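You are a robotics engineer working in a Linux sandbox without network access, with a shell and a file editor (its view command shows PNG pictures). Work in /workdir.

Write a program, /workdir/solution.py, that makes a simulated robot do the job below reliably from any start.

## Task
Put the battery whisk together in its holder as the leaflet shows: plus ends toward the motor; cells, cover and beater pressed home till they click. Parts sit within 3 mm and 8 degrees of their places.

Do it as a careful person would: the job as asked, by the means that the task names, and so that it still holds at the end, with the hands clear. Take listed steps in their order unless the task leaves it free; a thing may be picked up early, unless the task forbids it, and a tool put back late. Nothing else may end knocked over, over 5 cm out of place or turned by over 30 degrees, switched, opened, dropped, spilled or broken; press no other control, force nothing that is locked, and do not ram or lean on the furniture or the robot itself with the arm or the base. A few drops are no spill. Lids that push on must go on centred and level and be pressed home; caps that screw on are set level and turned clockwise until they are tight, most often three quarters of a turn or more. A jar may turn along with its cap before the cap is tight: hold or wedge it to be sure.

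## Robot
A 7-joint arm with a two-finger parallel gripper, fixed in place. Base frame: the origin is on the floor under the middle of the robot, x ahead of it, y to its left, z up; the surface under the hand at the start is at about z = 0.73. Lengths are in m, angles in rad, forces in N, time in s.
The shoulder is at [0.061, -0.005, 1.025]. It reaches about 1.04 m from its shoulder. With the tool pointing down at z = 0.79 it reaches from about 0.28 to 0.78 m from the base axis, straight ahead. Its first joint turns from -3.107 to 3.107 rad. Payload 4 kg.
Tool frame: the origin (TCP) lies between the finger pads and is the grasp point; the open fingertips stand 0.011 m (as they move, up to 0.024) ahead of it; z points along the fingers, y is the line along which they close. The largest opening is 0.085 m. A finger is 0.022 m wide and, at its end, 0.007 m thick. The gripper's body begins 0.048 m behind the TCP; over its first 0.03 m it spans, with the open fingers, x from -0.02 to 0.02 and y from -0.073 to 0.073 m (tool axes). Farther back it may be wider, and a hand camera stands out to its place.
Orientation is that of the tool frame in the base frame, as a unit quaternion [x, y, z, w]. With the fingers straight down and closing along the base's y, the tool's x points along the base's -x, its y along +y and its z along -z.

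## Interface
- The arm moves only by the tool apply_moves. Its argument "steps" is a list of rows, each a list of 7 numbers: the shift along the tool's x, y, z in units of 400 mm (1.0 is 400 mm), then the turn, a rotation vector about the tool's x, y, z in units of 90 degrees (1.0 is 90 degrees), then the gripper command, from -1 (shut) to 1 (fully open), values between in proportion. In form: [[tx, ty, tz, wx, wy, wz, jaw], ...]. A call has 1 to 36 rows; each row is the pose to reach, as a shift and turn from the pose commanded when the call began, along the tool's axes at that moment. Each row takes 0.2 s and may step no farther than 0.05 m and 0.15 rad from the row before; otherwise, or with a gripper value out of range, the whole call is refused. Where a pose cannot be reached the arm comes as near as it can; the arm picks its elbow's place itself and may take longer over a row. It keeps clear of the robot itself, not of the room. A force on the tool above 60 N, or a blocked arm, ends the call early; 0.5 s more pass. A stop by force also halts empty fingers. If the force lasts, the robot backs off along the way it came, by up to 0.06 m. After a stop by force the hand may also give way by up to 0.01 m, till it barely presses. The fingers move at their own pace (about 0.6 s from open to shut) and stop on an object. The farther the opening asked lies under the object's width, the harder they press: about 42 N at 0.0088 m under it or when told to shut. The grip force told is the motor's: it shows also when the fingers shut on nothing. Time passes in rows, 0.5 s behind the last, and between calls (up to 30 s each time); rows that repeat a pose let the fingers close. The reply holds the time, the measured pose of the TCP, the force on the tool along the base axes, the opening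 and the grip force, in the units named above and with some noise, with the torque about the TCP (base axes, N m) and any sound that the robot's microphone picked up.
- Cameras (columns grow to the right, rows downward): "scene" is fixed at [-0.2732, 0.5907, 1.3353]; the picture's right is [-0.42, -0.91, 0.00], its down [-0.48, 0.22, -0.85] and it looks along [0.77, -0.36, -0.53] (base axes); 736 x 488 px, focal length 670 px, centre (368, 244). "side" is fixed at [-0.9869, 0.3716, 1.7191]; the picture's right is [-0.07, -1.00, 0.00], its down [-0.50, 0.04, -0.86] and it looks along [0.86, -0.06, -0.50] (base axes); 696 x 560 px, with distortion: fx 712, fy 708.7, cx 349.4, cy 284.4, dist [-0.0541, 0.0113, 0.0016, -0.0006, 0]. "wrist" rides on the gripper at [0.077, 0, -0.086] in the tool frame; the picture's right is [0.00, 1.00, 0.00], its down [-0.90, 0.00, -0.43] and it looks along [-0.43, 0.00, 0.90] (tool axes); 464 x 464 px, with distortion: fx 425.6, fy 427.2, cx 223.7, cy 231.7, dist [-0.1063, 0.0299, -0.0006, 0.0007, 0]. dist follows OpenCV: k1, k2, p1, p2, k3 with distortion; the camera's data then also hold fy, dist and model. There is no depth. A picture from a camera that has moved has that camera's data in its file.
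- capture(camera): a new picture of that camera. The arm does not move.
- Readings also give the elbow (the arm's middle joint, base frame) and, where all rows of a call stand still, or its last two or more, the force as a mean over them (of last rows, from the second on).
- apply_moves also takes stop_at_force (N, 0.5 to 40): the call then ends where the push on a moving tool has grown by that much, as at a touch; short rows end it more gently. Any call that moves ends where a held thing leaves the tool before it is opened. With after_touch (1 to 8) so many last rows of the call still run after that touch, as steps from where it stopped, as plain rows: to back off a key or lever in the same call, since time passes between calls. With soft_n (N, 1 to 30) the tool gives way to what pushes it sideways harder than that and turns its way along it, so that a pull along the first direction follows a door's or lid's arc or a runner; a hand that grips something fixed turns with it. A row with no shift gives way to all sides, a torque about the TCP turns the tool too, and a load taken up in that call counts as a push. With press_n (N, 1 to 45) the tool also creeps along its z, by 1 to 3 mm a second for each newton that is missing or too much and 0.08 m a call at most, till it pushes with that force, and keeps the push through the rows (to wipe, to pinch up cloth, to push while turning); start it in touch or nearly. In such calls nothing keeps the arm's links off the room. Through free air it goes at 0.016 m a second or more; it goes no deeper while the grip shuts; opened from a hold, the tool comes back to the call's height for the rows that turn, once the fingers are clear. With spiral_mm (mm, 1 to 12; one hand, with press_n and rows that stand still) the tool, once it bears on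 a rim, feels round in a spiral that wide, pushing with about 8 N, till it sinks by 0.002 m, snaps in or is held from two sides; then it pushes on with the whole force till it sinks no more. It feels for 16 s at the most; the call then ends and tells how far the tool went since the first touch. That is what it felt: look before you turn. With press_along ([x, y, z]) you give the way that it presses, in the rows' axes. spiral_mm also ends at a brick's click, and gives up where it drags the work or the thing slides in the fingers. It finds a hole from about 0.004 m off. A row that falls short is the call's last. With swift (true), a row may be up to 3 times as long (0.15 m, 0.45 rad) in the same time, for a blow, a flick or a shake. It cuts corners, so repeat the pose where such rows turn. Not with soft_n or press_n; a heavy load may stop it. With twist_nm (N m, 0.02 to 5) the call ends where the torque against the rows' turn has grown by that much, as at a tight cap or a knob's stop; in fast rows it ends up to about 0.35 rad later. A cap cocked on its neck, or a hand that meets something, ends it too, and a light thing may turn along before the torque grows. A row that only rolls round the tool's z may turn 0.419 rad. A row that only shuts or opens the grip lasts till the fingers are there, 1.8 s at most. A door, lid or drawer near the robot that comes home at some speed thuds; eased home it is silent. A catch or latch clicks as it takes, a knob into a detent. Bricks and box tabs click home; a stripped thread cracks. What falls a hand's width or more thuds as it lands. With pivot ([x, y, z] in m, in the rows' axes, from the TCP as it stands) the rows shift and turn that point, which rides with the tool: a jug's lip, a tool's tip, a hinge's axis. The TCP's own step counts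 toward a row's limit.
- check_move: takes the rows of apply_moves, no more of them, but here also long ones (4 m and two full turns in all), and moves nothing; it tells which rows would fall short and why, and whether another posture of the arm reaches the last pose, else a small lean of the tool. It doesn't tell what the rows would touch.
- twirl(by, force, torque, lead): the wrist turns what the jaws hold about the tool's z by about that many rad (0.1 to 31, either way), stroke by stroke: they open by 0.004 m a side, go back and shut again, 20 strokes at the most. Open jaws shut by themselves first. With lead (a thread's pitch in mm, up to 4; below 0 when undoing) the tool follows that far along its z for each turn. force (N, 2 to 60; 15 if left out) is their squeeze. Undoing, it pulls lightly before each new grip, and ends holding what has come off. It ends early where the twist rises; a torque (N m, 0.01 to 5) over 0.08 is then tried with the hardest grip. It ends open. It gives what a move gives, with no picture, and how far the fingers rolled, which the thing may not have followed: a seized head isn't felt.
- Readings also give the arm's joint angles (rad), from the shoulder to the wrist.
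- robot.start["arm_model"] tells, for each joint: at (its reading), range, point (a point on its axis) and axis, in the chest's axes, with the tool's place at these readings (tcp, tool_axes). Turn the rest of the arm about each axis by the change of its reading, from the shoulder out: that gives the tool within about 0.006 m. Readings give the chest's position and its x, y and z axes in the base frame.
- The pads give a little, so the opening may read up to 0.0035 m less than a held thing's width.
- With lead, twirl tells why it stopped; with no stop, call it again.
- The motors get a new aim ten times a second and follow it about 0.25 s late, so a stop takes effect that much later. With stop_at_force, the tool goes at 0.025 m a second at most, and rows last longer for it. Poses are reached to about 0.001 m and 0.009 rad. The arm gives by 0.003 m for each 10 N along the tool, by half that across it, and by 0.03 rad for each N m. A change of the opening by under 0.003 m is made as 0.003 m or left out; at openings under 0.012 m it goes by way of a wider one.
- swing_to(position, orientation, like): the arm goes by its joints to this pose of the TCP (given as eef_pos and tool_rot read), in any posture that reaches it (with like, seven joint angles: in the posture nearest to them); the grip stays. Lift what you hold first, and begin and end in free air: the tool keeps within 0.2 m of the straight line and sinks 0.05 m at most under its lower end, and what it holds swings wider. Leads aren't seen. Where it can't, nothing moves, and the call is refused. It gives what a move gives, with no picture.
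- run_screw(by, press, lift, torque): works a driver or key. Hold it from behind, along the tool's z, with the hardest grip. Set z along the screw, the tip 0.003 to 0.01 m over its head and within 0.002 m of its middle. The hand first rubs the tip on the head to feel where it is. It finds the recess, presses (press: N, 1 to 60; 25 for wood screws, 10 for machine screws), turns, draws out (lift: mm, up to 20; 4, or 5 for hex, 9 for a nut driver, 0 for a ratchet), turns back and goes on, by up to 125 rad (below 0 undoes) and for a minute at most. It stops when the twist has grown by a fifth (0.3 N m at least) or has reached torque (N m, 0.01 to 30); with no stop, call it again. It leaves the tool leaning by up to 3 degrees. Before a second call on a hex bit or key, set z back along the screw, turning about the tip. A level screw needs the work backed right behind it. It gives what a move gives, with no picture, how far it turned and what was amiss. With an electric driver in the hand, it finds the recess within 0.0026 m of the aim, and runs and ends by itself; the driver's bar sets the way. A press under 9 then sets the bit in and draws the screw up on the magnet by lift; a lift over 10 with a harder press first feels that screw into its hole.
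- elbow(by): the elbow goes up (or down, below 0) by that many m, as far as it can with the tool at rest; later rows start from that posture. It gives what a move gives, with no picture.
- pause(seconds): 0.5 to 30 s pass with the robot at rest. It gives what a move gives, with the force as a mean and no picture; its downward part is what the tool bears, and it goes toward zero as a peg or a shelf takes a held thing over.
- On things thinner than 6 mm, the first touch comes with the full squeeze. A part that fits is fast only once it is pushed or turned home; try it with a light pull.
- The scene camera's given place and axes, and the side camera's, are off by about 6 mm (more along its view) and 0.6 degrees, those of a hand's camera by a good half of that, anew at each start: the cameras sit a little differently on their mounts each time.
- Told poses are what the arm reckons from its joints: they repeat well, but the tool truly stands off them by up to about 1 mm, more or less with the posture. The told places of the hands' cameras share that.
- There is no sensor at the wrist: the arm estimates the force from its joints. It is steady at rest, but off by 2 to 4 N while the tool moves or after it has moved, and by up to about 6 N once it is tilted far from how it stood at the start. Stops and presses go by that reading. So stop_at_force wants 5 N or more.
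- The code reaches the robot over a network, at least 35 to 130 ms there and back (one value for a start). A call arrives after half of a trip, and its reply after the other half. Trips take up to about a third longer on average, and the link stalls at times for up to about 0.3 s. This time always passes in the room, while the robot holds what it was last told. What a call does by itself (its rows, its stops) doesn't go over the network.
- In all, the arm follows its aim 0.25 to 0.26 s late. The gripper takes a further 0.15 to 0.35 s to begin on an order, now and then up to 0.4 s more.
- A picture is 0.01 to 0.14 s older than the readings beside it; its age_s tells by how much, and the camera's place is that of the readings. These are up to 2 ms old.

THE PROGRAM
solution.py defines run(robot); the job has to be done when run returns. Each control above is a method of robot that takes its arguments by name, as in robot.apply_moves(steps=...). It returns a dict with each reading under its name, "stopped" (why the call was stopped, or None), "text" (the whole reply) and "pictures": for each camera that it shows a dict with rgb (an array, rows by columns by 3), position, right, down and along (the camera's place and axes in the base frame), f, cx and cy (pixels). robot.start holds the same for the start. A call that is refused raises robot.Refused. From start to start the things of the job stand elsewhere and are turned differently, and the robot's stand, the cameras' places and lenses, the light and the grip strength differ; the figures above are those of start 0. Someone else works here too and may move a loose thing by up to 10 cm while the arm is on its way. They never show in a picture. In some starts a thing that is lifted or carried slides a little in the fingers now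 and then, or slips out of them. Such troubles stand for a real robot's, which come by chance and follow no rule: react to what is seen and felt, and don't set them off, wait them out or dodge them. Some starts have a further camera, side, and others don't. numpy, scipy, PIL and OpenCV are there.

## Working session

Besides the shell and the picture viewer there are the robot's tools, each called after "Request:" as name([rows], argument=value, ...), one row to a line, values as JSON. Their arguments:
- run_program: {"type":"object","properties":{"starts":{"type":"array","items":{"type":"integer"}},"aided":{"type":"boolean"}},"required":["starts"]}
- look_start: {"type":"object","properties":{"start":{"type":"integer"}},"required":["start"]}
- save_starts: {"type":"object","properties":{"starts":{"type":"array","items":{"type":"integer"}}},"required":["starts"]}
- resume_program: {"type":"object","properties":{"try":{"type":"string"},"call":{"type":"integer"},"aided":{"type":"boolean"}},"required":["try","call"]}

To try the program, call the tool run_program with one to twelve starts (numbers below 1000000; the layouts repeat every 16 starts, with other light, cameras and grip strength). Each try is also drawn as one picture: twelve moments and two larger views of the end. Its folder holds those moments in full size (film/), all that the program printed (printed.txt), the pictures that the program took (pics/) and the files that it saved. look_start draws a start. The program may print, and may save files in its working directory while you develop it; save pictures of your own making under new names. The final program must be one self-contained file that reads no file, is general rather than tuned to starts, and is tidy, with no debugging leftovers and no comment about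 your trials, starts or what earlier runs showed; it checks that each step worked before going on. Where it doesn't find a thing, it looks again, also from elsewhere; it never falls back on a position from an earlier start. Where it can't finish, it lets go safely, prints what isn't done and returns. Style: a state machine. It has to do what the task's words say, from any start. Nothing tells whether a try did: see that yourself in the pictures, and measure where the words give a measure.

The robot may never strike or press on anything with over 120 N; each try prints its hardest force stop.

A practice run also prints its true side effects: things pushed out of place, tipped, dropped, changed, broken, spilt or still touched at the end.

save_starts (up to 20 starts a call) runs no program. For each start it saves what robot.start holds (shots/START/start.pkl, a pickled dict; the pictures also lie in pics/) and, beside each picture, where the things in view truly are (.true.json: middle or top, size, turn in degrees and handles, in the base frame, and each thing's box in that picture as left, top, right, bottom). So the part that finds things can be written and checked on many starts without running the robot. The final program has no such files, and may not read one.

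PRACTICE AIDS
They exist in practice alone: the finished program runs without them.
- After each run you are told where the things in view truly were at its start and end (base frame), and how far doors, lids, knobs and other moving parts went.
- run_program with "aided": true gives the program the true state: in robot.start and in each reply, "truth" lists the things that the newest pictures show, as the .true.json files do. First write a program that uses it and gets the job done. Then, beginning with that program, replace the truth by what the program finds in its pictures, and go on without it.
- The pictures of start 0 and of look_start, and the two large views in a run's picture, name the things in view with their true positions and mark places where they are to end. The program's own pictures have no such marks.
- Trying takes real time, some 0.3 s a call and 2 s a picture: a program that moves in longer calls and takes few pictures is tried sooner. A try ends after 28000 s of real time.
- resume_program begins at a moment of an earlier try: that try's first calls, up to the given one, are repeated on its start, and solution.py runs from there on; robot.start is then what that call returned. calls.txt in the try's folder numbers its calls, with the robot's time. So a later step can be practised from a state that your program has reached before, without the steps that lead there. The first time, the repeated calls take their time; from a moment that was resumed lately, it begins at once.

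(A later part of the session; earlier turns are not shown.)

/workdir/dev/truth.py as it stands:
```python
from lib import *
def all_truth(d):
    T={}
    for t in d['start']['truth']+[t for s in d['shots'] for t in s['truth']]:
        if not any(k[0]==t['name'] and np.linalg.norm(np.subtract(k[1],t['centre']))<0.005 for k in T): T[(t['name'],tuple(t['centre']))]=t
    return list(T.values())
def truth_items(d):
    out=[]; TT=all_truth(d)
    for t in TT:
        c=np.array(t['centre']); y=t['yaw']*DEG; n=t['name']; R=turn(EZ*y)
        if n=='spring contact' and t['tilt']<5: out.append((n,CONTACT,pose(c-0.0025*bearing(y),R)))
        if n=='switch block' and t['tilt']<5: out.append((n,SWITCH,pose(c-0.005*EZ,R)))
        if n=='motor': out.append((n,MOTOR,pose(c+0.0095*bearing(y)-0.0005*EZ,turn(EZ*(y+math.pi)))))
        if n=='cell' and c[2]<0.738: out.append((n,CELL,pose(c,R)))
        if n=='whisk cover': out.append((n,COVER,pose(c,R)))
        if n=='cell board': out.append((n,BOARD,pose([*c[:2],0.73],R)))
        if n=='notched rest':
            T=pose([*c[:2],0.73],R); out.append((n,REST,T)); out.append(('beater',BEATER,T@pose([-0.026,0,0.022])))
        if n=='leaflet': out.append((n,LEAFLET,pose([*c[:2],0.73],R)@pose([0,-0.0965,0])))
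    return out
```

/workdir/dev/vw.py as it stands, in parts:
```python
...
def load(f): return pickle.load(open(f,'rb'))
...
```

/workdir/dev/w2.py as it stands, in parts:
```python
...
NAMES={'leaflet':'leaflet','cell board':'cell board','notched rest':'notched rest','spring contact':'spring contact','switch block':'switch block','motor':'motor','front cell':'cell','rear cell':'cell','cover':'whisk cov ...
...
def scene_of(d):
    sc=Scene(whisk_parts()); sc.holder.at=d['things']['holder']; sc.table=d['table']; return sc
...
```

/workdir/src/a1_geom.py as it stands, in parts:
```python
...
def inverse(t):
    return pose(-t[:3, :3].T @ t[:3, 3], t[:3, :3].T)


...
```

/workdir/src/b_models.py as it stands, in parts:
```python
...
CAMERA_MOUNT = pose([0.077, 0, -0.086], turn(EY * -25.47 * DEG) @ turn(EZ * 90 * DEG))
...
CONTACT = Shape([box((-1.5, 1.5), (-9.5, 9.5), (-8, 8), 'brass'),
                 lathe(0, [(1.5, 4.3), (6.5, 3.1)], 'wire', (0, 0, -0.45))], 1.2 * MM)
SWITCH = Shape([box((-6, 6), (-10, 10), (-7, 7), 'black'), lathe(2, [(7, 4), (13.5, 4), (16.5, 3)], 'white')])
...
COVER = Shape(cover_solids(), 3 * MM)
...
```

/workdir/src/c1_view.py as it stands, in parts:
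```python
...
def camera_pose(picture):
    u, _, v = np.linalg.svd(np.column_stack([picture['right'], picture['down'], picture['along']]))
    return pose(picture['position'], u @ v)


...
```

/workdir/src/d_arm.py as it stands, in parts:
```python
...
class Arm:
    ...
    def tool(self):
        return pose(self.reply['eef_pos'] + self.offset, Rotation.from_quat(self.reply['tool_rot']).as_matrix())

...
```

```bash
cd /workdir && cat > dev/z7.py <<'E'
from w2 import *
for run in sorted(glob.glob('/workdir/runs/'+sys.argv[1])):
    d=load(run+'/data.pkl'); sc=scene_of(d); out=[]
    for i,s in enumerate(d['shots']):
        if s['tag'] not in ('grip','seat','push_on','park'): continue
        p=next(p for p in sc.parts if p.name==s['part']); tool=camera_pose(s['pic'])@inverse(CAMERA_MOUNT)
        def err(at):
            p.at=at; t=min([t for t in s['truth'] if t['name']==NAMES[p.name]],key=lambda t:np.linalg.norm(p.middle-t['centre']),default=None)
            return (np.full(3,np.nan),0) if t is None else ((t['centre']-p.middle)*1000,t['tilt'])
        if s['tag']=='grip': base=err(s['things'][p.name])[0]; continue
        e0,tilt=err(tool@s['held']); e1,_=err(s['fit']); R=s['fit'][:3,:3]
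        mine=math.degrees(math.acos(abs(R[2,2]))) if p.shape in (CONTACT,SWITCH,COVER) else math.degrees(math.asin(abs(R[2,0])))
        true=min(tilt,180-tilt) if p.shape in (CONTACT,SWITCH,COVER) else abs(tilt-90)
        if max(np.linalg.norm(e0-base),np.linalg.norm(e1-base))>2.2 or abs(mine-true)>2.5 or (true>2.5 and s['tag']!='park'): out.append('%d %s %s before %s after %s tilt true %d fit %.1f'%(i,s['tag'],p.name,((e0-base)@tool[:3,:3]).round(1),((e1-base)@tool[:3,:3]).round(1),true,mine))
    if out: print(run[-11:],*out,sep='\n    ')
E
./py dev/z7.py '02[1235]*'
```

```text
021_start64
    31 seat spring contact before [-0.3 -0.8  1.1] after [-0.2 -0.8  1.1] tilt true 8 fit 0.4
    32 seat spring contact before [-0.5 -1.3  1.2] after [-0.6 -1.3  1.2] tilt true 8 fit 0.6
    33 seat spring contact before [-0.8 -0.2  0.6] after [-1.  -0.2  0.5] tilt true 8 fit 0.9
    34 seat spring contact before [-0.4 -0.5  1. ] after [-0.6 -0.5  0.9] tilt true 8 fit 1.0
    35 seat spring contact before [-1.2 -0.8  0.1] after [-1.3 -0.8  0. ] tilt true 8 fit 0.4
    36 seat spring contact before [-1.7 -0.8  1.2] after [-1.7 -0.8  1.2] tilt true 8 fit 0.1
    37 seat spring contact before [-0.6 -0.8  0.8] after [-0.7 -0.8  0.8] tilt true 8 fit 0.3
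    38 seat spring contact before [-1.1 -0.2  0.6] after [-1.1 -0.3  0.6] tilt true 8 fit 0.0
    39 park spring contact before [-1.3 -0.2  0.5] after [-1.3 -0.2  0.5] tilt true 8 fit 0.4
    43 seat spring contact before [ 0.4 -0.1  0.3] after [ 0.8 -0.1  0.3] tilt true 5 fit 0.5
    44 seat spring contact before [-0.1 -0.3  0.3] after [-0.2 -0.3  0.2] tilt true 5 fit 0.4
    45 seat spring contact before [0.3 0.5 0.1] after [0.3 0.5 0.1] tilt true 5 fit 0.2
    46 seat spring contact before [ 0.1 -0.1  0.6] after [-0.2 -0.1  0.6] tilt true 3 fit 0.3
    75 seat front cell before [-0.9 -0.8 -0.7] after [-0.2 -0.9 -0.9] tilt true 86 fit 0.4
    81 seat rear cell before [ 0.7 -0.9 -0.3] after [ 1.3 -0.8 -0.1] tilt true 79 fit 0.8
021_start66
    27 seat spring contact before [-0.3 -1.  -0.1] after [-0.3 -0.9 -0.1] tilt true 12 fit 0.1
    28 seat spring contact before [-0.5 -0.3  0.5] after [-0.6 -0.2  0.5] tilt true 12 fit 0.0
    29 seat spring contact before [-0.3 -1.3  0.4] after [ 5.1 -1.3 -5.3] tilt true 11 fit 17.3
    30 seat spring contact before [ 4.6 -0.2 -4.9] after [ 7.7 -0.1 -8.6] tilt true 15 fit 18.9
021_start67
    19 seat spring contact before [-0.2 -0.4  0.5] after [ 0.2 -0.4  0.4] tilt true 4 fit 0.7
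    20 seat spring contact before [ 0.  -0.5 -0.3] after [ 0.  -0.5 -0.3] tilt true 3 fit 0.1
    38 seat front cell before [ 0.3 -0.4 -0. ] after [ 0.7 -0.5 -0.1] tilt true 76 fit 1.1
    44 seat rear cell before [0.3 0.3 0.3] after [0.3 0.2 0.3] tilt true 81 fit 1.4
021_start69
    17 seat spring contact before [-0.8 -0.5 -0.1] after [-0.7 -0.5 -0.1] tilt true 3 fit 0.5
    18 seat spring contact before [-0.5 -0.  -0.5] after [-0.5  0.  -0.5] tilt true 3 fit 0.2
    19 seat spring contact before [-0.6 -0.1  0.1] after [-0.6 -0.1  0.1] tilt true 3 fit 0.3
    41 seat front cell before [ 2.2  1.1 -0.3] after [ 1.8  1.1 -0.1] tilt true 78 fit 0.8
    47 seat rear cell before [2.8 0.6 0.4] after [2.6 0.6 0.8] tilt true 81 fit 0.4
021_start71
    17 seat spring contact before [-0.7 -0.1  0.2] after [-0.3 -0.   0.3] tilt true 3 fit 0.6
    38 seat front cell before [ 0.4  0.8 -0.3] after [ 0.2  0.8 -0. ] tilt true 79 fit 0.2
    44 seat rear cell before [ 1.6 -0.7 -0.4] after [ 1.8 -0.6  0. ] tilt true 78 fit 0.5
021_start72
    35 seat front cell before [1.  1.5 0.6] after [1.3 1.6 0.9] tilt true 87 fit 0.1
    41 seat rear cell before [-0.1 -1.2 -1.1] after [ 0.3 -1.1 -0.9] tilt true 85 fit 0.0
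022_start82
    35 seat front cell before [ 1.1 -1.3 -0.4] after [ 0.9 -1.2 -0.1] tilt true 83 fit 0.2
    41 seat rear cell before [ 1.4  0.2 -0.6] after [ 0.9  0.2 -0.4] tilt true 82 fit 0.2
022_start84
    36 seat front cell before [-1.3 -0.8 -0. ] after [-1.  -0.8 -0.2] tilt true 82 fit 0.4
    42 seat rear cell before [ 4.4 -0.2 -1.3] after [ 3.8 -0.3 -1.4] tilt true 81 fit 0.9
    43 seat rear cell before [ 3.6 -0.3 -1.2] after [ 3.  -0.3 -0.8] tilt true 81 fit 1.3
    44 seat rear cell before [ 3.3 -0.5 -0.8] after [ 3.2 -0.5 -0.6] tilt true 81 fit 0.2
    45 seat rear cell before [ 2.7 -0.7 -0.7] after [ 2.6 -0.7 -0.6] tilt true 81 fit 0.2
    51 seat cover before [-0.4 -0.   3. ] after [-0.4 -0.1  1.3] tilt true 1 fit 0.1
022_start86
    38 seat front cell before [ 1.4 -0.3 -0.3] after [ 1.  -0.2 -0.1] tilt true 82 fit 0.9
    44 seat rear cell before [-1.  -0.3  3.6] after [-1.7 -0.3  3.5] tilt true 15 fit 0.0
022_start89
    35 seat front cell before [ 1.7 -0.5 -0.1] after [ 1.9 -0.5  0.2] tilt true 75 fit 0.5
    41 seat rear cell before [ 0.8 -0.7  0.7] after [ 0.5 -0.7  1. ] tilt true 85 fit 0.6
022_start90
    46 seat front cell before [ 1.1 -1.  -0.2] after [ 1.7 -1.   0.1] tilt true 35 fit 1.1
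    52 seat rear cell before [0.9 0.9 0.9] after [0.7 0.9 1.1] tilt true 74 fit 0.7
022_start92
    35 seat front cell before [0.3 0.3 0.3] after [0.1 0.3 0.5] tilt true 58 fit 1.2
    41 seat rear cell before [-0.3 -0.4 -0.2] after [-0.1 -0.4 -0.1] tilt true 83 fit 1.2
023_start80
    45 seat front cell before [ 0.6 -0.6 -0.4] after [ 0.3 -0.6 -0.3] tilt true 81 fit 1.0
    51 seat rear cell before [-0.9 -0.5 -0.3] after [-0.6 -0.4 -0.5] tilt true 84 fit 0.4
023_start81
    46 seat front cell before [-0.6 -0.8  0.6] after [-0.8 -0.9  0.4] tilt true 30 fit 0.7
    52 seat rear cell before [ 0.3  0.5 -0.5] after [ 0.5  0.4 -0.6] tilt true 87 fit 0.1
    58 seat cover before [ 0.4  0.2 -0.6] after [-0.7  0.3  2.7] tilt true 0 fit 4.1
023_start91
    38 seat front cell before [-0.4 -0.6 -0.9] after [ 0.8 -0.6 -0.7] tilt true 45 fit 0.7
023_start93
    36 seat front cell before [-0.   0.8  0. ] after [-0.   0.9  0.2] tilt true 84 fit 0.4
    42 seat rear cell before [-1.  -0.2 -0.5] after [-0.5 -0.2 -0.4] tilt true 83 fit 0.4
023_start94
    47 seat front cell before [ 1.4 -0.3  0.6] after [ 1.6 -0.2  0.6] tilt true 74 fit 1.3
    53 seat rear cell before [ 0.6 -1.2 -1.2] after [ 1.2 -1.2 -1.3] tilt true 82 fit 0.3
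023_start95
    38 seat front cell before [ 0.5 -1.  -0.6] after [ 0.3 -0.9 -0.2] tilt true 56 fit 0.1
    44 seat rear cell before [ 2.2 -0.1 -1.6] after [ 3.1 -0.  -1.3] tilt true 77 fit 0.5
    56 push_on beater before [ 1.3  0.  -0.4] after [ 1.2 -0.2 -3.1] tilt true 5 fit 4.3
25_start101
    35 seat front cell before [ 1.3  0.9 -0.5] after [ 1.5  0.9 -0.3] tilt true 84 fit 0.6
    41 seat rear cell before [ 0.8 -0.3  0.3] after [ 1.4 -0.2  0.5] tilt true 77 fit 0.6
25_start103
    42 seat front cell before [-0.3  1.7  0.1] after [-0.2  1.7  0.4] tilt true 79 fit 0.9
    48 seat rear cell before [ 1.8 -0.2 -0.4] after [ 1.5 -0.1 -0.2] tilt true 81 fit 0.4
25_start104
    38 seat front cell before [1.9 0.6 0.8] after [1.6 0.6 0.9] tilt true 86 fit 1.0
    44 seat rear cell before [-0.  -0.9  0.2] after [ 0.1 -0.9  0.2] tilt true 88 fit 0.7
25_start106
    51 seat front cell before [ 2.2 -0.9 -0.1] after [ 2.2 -0.8  0.1] tilt true 40 fit 1.0
    57 seat rear cell before [ 2.  -0.4  0.8] after [ 1.5 -0.4  1.2] tilt true 74 fit 0.9
25_start107
    17 seat spring contact before [ 0.4 -0.8 -0.7] after [ 0.5 -0.6 -0.5] tilt true 3 fit 3.4
    35 seat front cell before [0.6 1.2 0.5] after [0.1 1.2 0.8] tilt true 87 fit 0.6
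    44 seat rear cell before [0.2 1.2 0.5] after [-0.4  1.2  0.7] tilt true 66 fit 0.7
025_start99
    35 seat front cell before [ 0.  -0.8  0.2] after [ 0.1 -0.9  0.1] tilt true 78 fit 0.1
    41 seat rear cell before [-0.3  0.1 -0.1] after [-0.2  0.2  0.2] tilt true 89 fit 0.8
```

```bash
cd /workdir && ls && wc -l src/*.py && cat mk && cat src/g_job.py
```

```text
__pycache__
dev
log.txt
mk
mkx
pics
py
runs
shots
solution.py
src
start0
tab.py
view
  199 src/a1_geom.py
   52 src/a2_paint.py
  122 src/b_models.py
  156 src/c1_view.py
  170 src/c2_find.py
   50 src/c3_calib.py
  164 src/d_arm.py
  253 src/e_scene.py
  182 src/f_grips.py
  437 src/g_job.py
 1785 total
#!/bin/bash
cat src/*.py dev/hook.py "$@" > solution.py && python3 -m py_compile solution.py


# -------------------------------------------------------------------- the job

class State(enum.Enum):
    FIND_HOLDER, SURVEY, TAKE_STOCK, CALIBRATE, CHOOSE, LOCATE, SEARCH, GRIP, PARK, SEAT, PRESS, PUSH_ON, CHECK, \
        RECOVER, LEAVE, DONE = range(16)


class Job:
    """Each state is a method that does its step, checks it and names the next state."""

    def __init__(self, robot):
        self.arm = Arm(robot)
        self.scene = Scene(whisk_parts())
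        self.mount, self.calibrated = CAMERA_MOUNT, False
        self.views, self.surveys, self.mishaps = [], 0, 0
        self.part = self.plan = self.held = self.last_seen = None

    def run(self):
        state = State.FIND_HOLDER
        while state is not State.DONE:
            try:
                state = getattr(self, state.name.lower())()
            except Mishap:
                self.mishaps += 1
                state = State.RECOVER if self.mishaps < 30 else State.LEAVE

    # ------------------------------------------------------ moving and looking

    def travel(self, goal, exact=True):
        """Goes up, across and down, no higher than the things on the way need."""
        arm = self.arm
        relief = self.scene.relief([self.part] if self.held is not None else [], clutter=60 * MM)
        load = None if self.held is None else carry(self.held, self.part.shape.points)
        level = 0.0
        for tool in [arm.aim] + arm.route(arm.aim, goal, 8 * MM):
            room = relief.hand_room(tool, arm.gap, 6)
            if load is not None:
                room = min(room, relief.room(carry(tool, load), 6))
            level = max(level, tool[2, 3] - room + 10 * MM)
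        start, end = (shifted(tool, EZ * max(least, level - tool[2, 3])) for tool, least in ((arm.aim, 0), (goal, 4 * MM)))
        if not (arm.go(start, pace=20 * MM) and arm.go(end) and arm.go(goal, pace=20 * MM)):
            if exact or arm.reply['stopped']:
                raise Mishap

    def look(self):
        return View(self.arm.look(), self.mount, self.arm.gap)

    def look_at(self, target, distance, earlier=()):
        """A view of the target from an easy pose, and from another side than the earlier views."""
        arm, out = self.arm, heading(target - self.arm.shoulder)
        options = []
        for yaw in out + np.arange(-165, 166, 15) * DEG:
            for lean in np.arange(0, 45, 7) * DEG:
                rotation = pointing_down(yaw, np.cross(bearing(out), EZ) * lean)
                ray = rotation @ self.mount[:3, :3] @ unit(np.array([0, -0.1, 1]))
                tool = pose(target - ray * distance - rotation @ self.mount[:3, 3], rotation)
                cost = effort(arm, tool) + lean + 4 * (1 + ray[2]) + 0.15 * abs(arm.roll(tool) - arm.roll_now())
                cost += sum(3 * math.exp(20 * (ray @ unit(target - view.eye) - 1)) for view in earlier)
                options.append((cost, tool, target - np.outer(np.arange(8, 80, 2) * MM, ray)))
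        relief = self.scene.relief([self.part], clutter=60 * MM)
        ground = self.scene.relief([self.part])
        _, tool = min(((cost + 3 * (ground.room(line, 5) < 0) + 50 * (relief.hand_room(tool, arm.gap, 10) < 20 * MM), tool)
                       for cost, tool, line in options), key=lambda option: option[0])
        self.travel(tool, exact=False)
        arm.raise_elbow()
        return self.look()

    def looks_at(self, target, distance, count):
        views = []
        for _ in range(count):
            views.append(self.look_at(target, distance, views))
        return views

    def examine(self):
        """Takes close looks at the part and names the state that its pose calls for."""
        scene, part = self.scene, self.part
        self.last_seen = part.middle
        part.ruled_out.append(self.last_seen)
        around = (part.middle, part.shape.radius + 30 * MM)
        self.arm.set_gap(max(self.arm.opening, 50 * MM))
        views = self.looks_at(part.middle, 0.16 + 1.2 * part.shape.radius, 2)
        at = scene.inspect(part, views, around)
        if at is None:
            views = [views[1], self.look_at(part.middle, 0.2 + part.shape.radius, views)]
            at = scene.inspect(part, views, around)
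        if at is None:
            return State.SEARCH
        part.at = at
        part.ruled_out.pop()
        off = part.offset(self.seat_of(part))
        note('offset', off)
        far, turned = np.linalg.norm(off[:3] * [1, 1, 0.75]), np.linalg.norm(off[3:])
        if (far < 2.5 * MM and turned < 7 * DEG and (part.push is None or part.presses > 2)) or (far < 6 * MM and part.clicked):
            part.seated = True
            return State.CHOOSE
        aside = np.linalg.norm(off[:3] * [0.1 if part.shape is CELL else 1, 1, 1])
        if part.push is not None and part.push[2] and aside < 6 * MM and turned < 10 * DEG and part.presses < 3:
            return State.PRESS
        scene.refresh(part, views)
        return State.GRIP

    def look_at_load(self):
        """A view in which the held part is fitted anew, since it may have slid between the pads."""
        view, shape = self.look(), self.part.shape
        sights, axes = self.scene.sights([view], [self.part]), view.tool[:3, :3]
        expected = view.tool @ self.held
        slid = polish(shape, sights, expected, (1, 0, 1, 0, 1, 0), 3, axes)
        flat = [1.5 * MM, 0.15 * MM, 0.5 * MM, 0.002, 0.5 * MM / shape.radius, 0.002]
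        cocked = [1.5 * MM, 1 * MM, 0.5 * MM, 1.5 * MM / shape.radius, 0.5 * MM / shape.radius, 0.002]
        fits = []
        for at, spread, bonus in [(expected, flat, 0.2), (slid, flat, 0)] + [(expected, cocked, 0)] * (shape is CONTACT):
            at = fit_edges(shape, at, [sights[0].pair], spread, axes=axes)
            fits.append(Fit(max(1.0, likelihood(shape, at, sights) + bonus), at))
        best = max(fits, key=lambda fit: fit.merit)
        note('load', (fits, expected, view))
        if not self.holding():
            raise Mishap
        self.held = inverse(view.tool) @ best.at
        return view

    def holding(self):
        return self.held is not None and -min(3.5 * MM, self.plan.pinch.width / 2) < self.arm.gap - self.plan.pinch.width < 3 * MM

    def seat_of(self, part, shell=None):
        """Where the part belongs; the beater's place depends on how the motor lies."""
        shell = self.scene.holder.at if shell is None else shell
        if part.shape is BEATER:
            motor = next(p for p in self.scene.parts if p.shape is MOTOR)
            off = motor.offset(self.scene.holder.at @ motor.seat)
            shell = shell @ nudged(motor.seat, off * [1, 1, 0, 0, 0, 1]) @ inverse(motor.seat)
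        return shell @ part.seat

    def line_up(self):
        """The tool's pose with the part at its seat, from a look past the part at the shell round that seat."""
        part, view = self.part, self.look_at_load()
        others = [(p.shape, p.at) for p in self.scene.parts if p.seated]
        blocked = blocker(view, view.fingers() + others + [(part.shape, view.tool @ self.held)])
        middle, near = view.project(self.seat_of(part)[:3, 3])
        far = np.linalg.norm(np.dstack(np.meshgrid(*map(np.arange, view.size))) - middle, axis=2)
        blocked[far > (part.shape.radius + 25 * MM) * near * view.focal[0]] = math.inf
        shell = fit_edges(HOLDER, self.scene.holder.at, [(view, blocked)], [1 * MM, 1 * MM, 0.1 * MM, 1e-4, 1e-4, 0.002])
        note('shell', shell)
        return self.seat_of(part, shell) @ inverse(self.held)

    def hover(self, clear):
        self.travel(shifted(self.seat_of(self.part) @ inverse(self.held), clear))

    def lower(self, goal, entry):
        """Lowers the held part from the height at which it enters; false if it comes to stand on something."""
        arm, drop = self.arm, self.part.drop
        arm.home_in(shifted(goal, (entry + 2 * MM) * EZ), -EZ)
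        lag = arm.lag
        note('sink', (entry + 2 * MM, True, apart(arm.tool, shifted(goal, (entry + 2 * MM) * EZ)), arm.force))
        for height in np.linspace(entry - 3.5 * MM, drop, math.ceil((entry - drop) / (4 * MM))):
            short = -arm.advance(shifted(goal, height * EZ), lag, 12)[2]
            note('sink', (height, True, apart(arm.tool, shifted(goal, height * EZ)), arm.force))
            if short > 1.5 * MM:
                return height + short < drop + 2.5 * MM
        return True

    def release(self, spare):
        """Opens the fingers a little and draws them back."""
        arm = self.arm
        self.part.at, self.part.placed, self.held = arm.tool @ self.held, True, None
        arm.set_gap(self.plan.pinch.width + 2 * spare)
        arm.go(arm.aim @ pose(-12 * MM * EZ), pace=6 * MM)
        arm.rise(15 * MM)

    def fallen(self):
        """Where the part that has left the fingers is to be looked for first."""
        at, seat = self.arm.tool @ self.held, self.seat_of(self.part)
        if np.linalg.norm((at - seat)[:2, 3]) < 10 * MM:
            return seat
        return shifted(at, -self.scene.relief([self.part]).room(carry(at, self.part.shape.corners), 0) * EZ)

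    def listen(self):
        self.part.clicked |= any(word in sound for sound in self.arm.sounds for word in ('snap', 'click'))
        self.arm.sounds.clear()
        return self.part.clicked

    # ------------------------------------------------------------------ states

    def find_holder(self):
        arm, scene, holder = self.arm, self.scene, self.scene.holder
        arm.straighten(scene.table + 0.39)
        arm.rise(max(0.0, scene.table + 0.33 - arm.tool[2, 3]))
        first = heading(arm.tool[:3, 3])
        for swing in (None, 0, 28, -28, 56, -56, 84, -84):
            if swing is None:
                views = [self.look()]
            else:
                views = [self.look_at(0.6 * bearing(first + swing * DEG) + EZ * scene.table, 0.45)]
            at = scene.find(holder, views, (0.55 * bearing(heading(views[0].eye)) + EZ * scene.table, 0.6))
            if at is None:
                continue
            views = self.looks_at(at[:3, 3], 0.42, 1)
            at = scene.find(holder, views, (at[:3, 3], 0.3))
            if at is not None and agreement(HOLDER, at, scene.sights(views, [holder])) > 0.3:
                holder.at = at
                return State.SURVEY
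        return State.LEAVE

    def survey(self):
        scene = self.scene
        self.surveys += 1
        if self.surveys > 10:
            return State.LEAVE
        self.arm.set_gap(FULL_GAP)
        reach = 1.0 if self.surveys % 2 else 1.25
        spots = [(u, v) for v, us in ((0.09, (-0.3, -0.1, 0.1, 0.3)), (-0.1, (0.3, 0.1, -0.1, -0.3))) for u in us]
        middle = pose([*scene.holder.at[:2, 3], scene.table], scene.holder.at[:3, :3])
        self.views = []
        for u, v in spots:
            self.views.append(self.look_at(carry(middle, [u * reach, v * reach, 0]), 0.42))
        return State.TAKE_STOCK

    def take_stock(self):
        self.scene.take_stock(self.views)
        if self.scene.leaflet.at is None and self.surveys < 3:
            return State.SURVEY
        return State.CHOOSE if self.calibrated else State.CALIBRATE

    def calibrate(self):
        scene = self.scene
        self.arm.set_gap(0.05)
        views = [self.look_at(scene.holder.at[:3, 3], 0.2)]
        for distance in (0.17, 0.2, 0.17):
            views.append(self.look_at(scene.holder.at[:3, 3], distance, views))
        mount = rough_mount(views)
        for view in views:
            view.camera = view.tool @ mount
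        sights = scene.sights(views, [scene.holder] + scene.parts)
        fits = []
        for twin in (np.eye(4), spin(EZ * math.pi)):
            at = polish(HOLDER, sights, scene.holder.at @ twin, (1, 1, 1, 0, 0, 1), 5)
            fits.append(calibrate(views, at, mount))
            for view in views:
                view.camera = view.tool @ mount
        at, mount, quality = max(fits, key=lambda fit: fit[2])
        if quality < 0.6:
            scene.holder.at = None
            return State.FIND_HOLDER
        scene.holder.at, scene.table, self.mount, self.calibrated = at, at[2, 3] - FLOOR, mount, True
        for view in self.views + views:
            view.camera = view.tool @ mount
        self.views += views
        return State.TAKE_STOCK

    def choose(self):
        self.part = next((part for part in self.scene.parts if not part.seated), None)
        if self.part is None:
            return State.LEAVE
        if self.part.at is None:
            self.part.at = self.seat_of(self.part)
            self.part.ruled_out.clear()
        return State.LOCATE

    def locate(self):
        self.part.tries += 1
        return self.examine() if self.part.tries < 15 else State.LEAVE

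    def search(self):
        scene, part = self.scene, self.part
        part.at, part.placed = None, False
        self.arm.set_gap(FULL_GAP)
        views = self.looks_at(self.last_seen, 0.38, 2)
        scene.trace_table(views)
        part.at = scene.find(part, views, (self.last_seen, 0.25))
        return State.SURVEY if part.at is None else State.LOCATE

    def grip(self):
        arm, scene, part = self.arm, self.scene, self.part
        wanted = part is next(p for p in scene.parts if not p.seated)
        plan = self.plan = plan_grip(arm, part, self.seat_of(part) if wanted else None, scene.relief([part]),
                                     scene.relief([part], clutter=15 * MM))
        note('plan', plan)
        if plan is None:
            near = [p for p in scene.parts if p is not part and not p.seated and p.at is not None and part.distance(p) < 30 * MM]
            self.part = min(near, key=lambda p: p.tries, default=part)
            return State.LOCATE
        part.at = plan.tool @ plan.held
        part.tried.append(plan.tool)
        arm.set_gap(plan.opening)
        self.travel(plan.tool @ pose(-(np.ptp(carry(plan.held, part.shape.corners)[:, 2]).clip(0, 25 * MM) + 12 * MM) * EZ))
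        sights = scene.sights([self.look()], [part])
        spread = [1 * MM, 1 * MM, 0.1 * MM, 1e-4, 1e-4, 0.3 * MM / part.shape.radius]
        at = fit_edges(part.shape, part.at, [sights[0].pair], spread)
        if likelihood(part.shape, at, sights) < 0.8:
            return State.LOCATE
        note('hover', apart(at, part.at))
        goal = at @ inverse(plan.held)
        short = arm.advance(goal @ pose(-4 * MM * EZ), arm.lag, 8)
        if np.linalg.norm(short[:3]) < 2.5 * MM:
            short = arm.advance(goal, arm.lag - np.r_[EZ, 0, 0, 0] * 1.2 * MM * plan.grazes, 8)
        note('arrived', (True, short))
        if np.linalg.norm(short[:3]) < 2 * MM:
            self.held = plan.held.copy()
            arm.set_gap(plan.pinch.width - 10 * MM)
            self.held[[0, 2], 3] = (inverse(arm.tool) @ at)[[0, 2], 3]
            note('gap', (arm.gap, arm.reply['finger_force'], arm.force))
            if self.holding():
                arm.go(shifted(arm.aim, 8 * MM * EZ), pace=4 * MM)
                part.clicked, part.presses = False, 0
                return State.PARK if plan.up is not None else State.PUSH_ON if part.shape is BEATER else State.SEAT
            self.held = None
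            arm.set_gap(plan.opening)
        arm.go(arm.aim @ pose(-25 * MM * EZ), pace=8 * MM)
        return State.LOCATE

    def park(self):
        """Sets the held part down on a free spot, lying better than before."""
        arm, scene, part = self.arm, self.scene, self.part
        up = self.plan.up if self.plan.up is not None else EZ
        relief = scene.relief([part], clutter=30 * MM)
        steps = np.arange(-0.3, 0.31, 0.02)
        spots = np.stack(np.meshgrid(steps, steps, [0]), -1).reshape(-1, 3) + [*scene.holder.at[:2, 3], scene.table]
        spots = [s for s in spots[scene.on_table(spots, part.shape.radius + 50 * MM)] if relief.room(s[None], 30) > -1e-6]
        foot = (0.3 * MM - (part.shape.corners @ up).min()) * EZ
        poses = [pose(spot + foot, turn(EZ * yaw * DEG) @ turn(between(up, EZ))) for spot in spots for yaw in range(0, 360, 30)]

        def cost(at):
            tool = at @ inverse(self.held)
            return (effort(arm, tool) + effort(arm, righting(part, at)) + 5 * np.linalg.norm(at[:3, 3] - arm.aim[:3, 3])
                    + 0.1 * abs(arm.roll(tool) - arm.roll_now()))

        for at in sorted(poses, key=cost):
            if (relief.room(carry(at, part.shape.points), 25) > 0 and relief.hand_room(righting(part, at), 40 * MM, 6) > 0
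                    and relief.hand_room(at @ inverse(self.held), self.plan.opening, 6) > -7 * MM):
                self.travel(shifted(at @ inverse(self.held), 12 * MM * EZ))
                self.look_at_load()
                goal = at @ inverse(self.held)
                arm.home_in(shifted(goal, 4 * MM * EZ), -EZ)
                note('parked', arm.advance(shifted(goal, -1 * MM * EZ), arm.lag, 6))
                self.release(8 * MM)
                return State.CHOOSE
        return State.LEAVE

    def seat(self):
        """Lowers the held part into the shell; where it stands on a rim, looks again and tries beside that."""
        arm, part = self.arm, self.part
        entry = (15 if part.shape is COVER else 7) * MM
        self.hover((entry + 15 * MM) * EZ)
        arm.sounds.clear()
        for along, across in ((0, 0), (0, 0), (-0.5, 0), (0.5, 0), (-1, 0.6), (1, -0.6), (-0.3, -1), (0.3, 1)):
            goal = shifted(self.line_up(), self.scene.holder.at[:3, :3] @ [along * MM, across * MM, 0])
            if self.lower(goal, entry):
                self.release(4.5 * MM)
                part.at = self.seat_of(part)
                return State.CHECK if part.push is None else State.PRESS
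            arm.go(shifted(goal, (entry + 3 * MM) * EZ), pace=5 * MM)
        return State.PARK

    def press(self):
        """Slides the part to its seat with shut fingers and presses it home, harder each time, till it clicks."""
        arm, part = self.arm, self.part
        part.presses += 1
        top = carry(self.seat_of(part), part.shape.corners[:, 2].max() * EZ)
        slide = (self.seat_of(part) - part.at)[:3, 3] * [1, 1, 0]
        along = heading(self.scene.holder.at[:3, 0])
        tools = [pose(top - slide + (tip_length(0) + 9 * MM) * EZ, pointing_down(along + k * math.pi)) for k in (0, 1)]
        arm.set_gap(0)
        self.travel(min(tools, key=lambda tool: effort(arm, tool) + 0.1 * abs(arm.roll(tool) - arm.roll_now())))
        arm.push(-EZ, 7, 2.4)
        if np.linalg.norm(slide) > 0.8 * MM:
            arm.push(-EZ, 7, 3, slide + 0.7 * MM * unit(slide))
        for force in (20, 30, 42):
            note('press', (force, arm.force, arm.tool[2, 3] - tip_length(0) - top[2], [s for s in arm.sounds if s]))
            if self.listen() or arm.tool[2, 3] - tip_length(0) - top[2] > 5 * MM:
                break
            arm.push(-EZ, force, 2.4)
        note('press', ('end', arm.force, arm.tool[2, 3] - tip_length(0) - top[2], [s for s in arm.sounds if s]))
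        arm.rise(25 * MM)
        self.listen()
        return State.CHECK

    def push_on(self):
        """Pushes the held beater on along the motor's shaft till it clicks."""
        arm, part = self.arm, self.part
        out = self.seat_of(part)[:3, 0]
        self.hover(22 * MM * out + 8 * MM * EZ)
        goal = self.line_up()
        arm.sounds.clear()
        arm.home_in(shifted(goal, 17 * MM * out), -out)
        lag = arm.lag
        for ahead in (10 * MM, 3 * MM):
            short = -arm.advance(shifted(goal, ahead * out), lag, 12)[:3] @ out
            note('slide', (ahead, True, apart(arm.tool, shifted(goal, ahead * out)), arm.force))
            if short > 2 * MM and ahead + short > 9 * MM:
                arm.push(-out, 10, 1, spiral_mm=3)
                note('spiral', (arm.reply['text'], apart(arm.tool, goal)))
                break
        for force in (12, 22, 32):
            if self.listen() or apart(arm.tool, goal)[:3] @ out > 9 * MM:
                break
            arm.push(-out, force, 1.6)
            note('press', (force, arm.force, apart(arm.tool, goal)[:3] @ out, [s for s in arm.sounds if s]))
        if self.listen():
            self.release(6 * MM)
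            return State.CHECK
        arm.go(shifted(arm.aim, 22 * MM * out), pace=5 * MM)
        part.tries += 1
        return State.PUSH_ON if part.tries % 3 else State.PARK

    def check(self):
        self.part.at = self.seat_of(self.part)
        return self.examine()

    def recover(self):
        """Gets clear after a stop or a lost part."""
        arm, part = self.arm, self.part
        arm.rise(30 * MM)
        if self.holding():
            return State.PARK
        if self.held is not None:
            part.at, part.placed, self.held = self.fallen(), False, None
            part.ruled_out.clear()
            return State.LOCATE
        arm.straighten(self.scene.table + 0.39)
        return State.SURVEY if self.calibrated else State.FIND_HOLDER

    def leave(self):
        """Sets down what is still held, draws the hand back and tells how far the job got."""
        with contextlib.suppress(Mishap):
            if self.holding():
                self.arm.go(shifted(self.arm.aim, (self.scene.table - self.arm.aim[2, 3]) * EZ), pace=5 * MM, stop_at_force=6)
                self.release(6 * MM)
        self.arm.rise(0.05)
        faults = [f'the {part.name} is not in place' if not part.seated else f'the {part.name} was not heard to click'
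                  for part in self.scene.parts if not part.seated or (part.push is not None and not part.clicked)]
        print('Not done: ' + '; '.join(faults) + '.' if faults else 'The whisk is put together.')
        return State.DONE


def run(robot):
    Job(robot).run()
```

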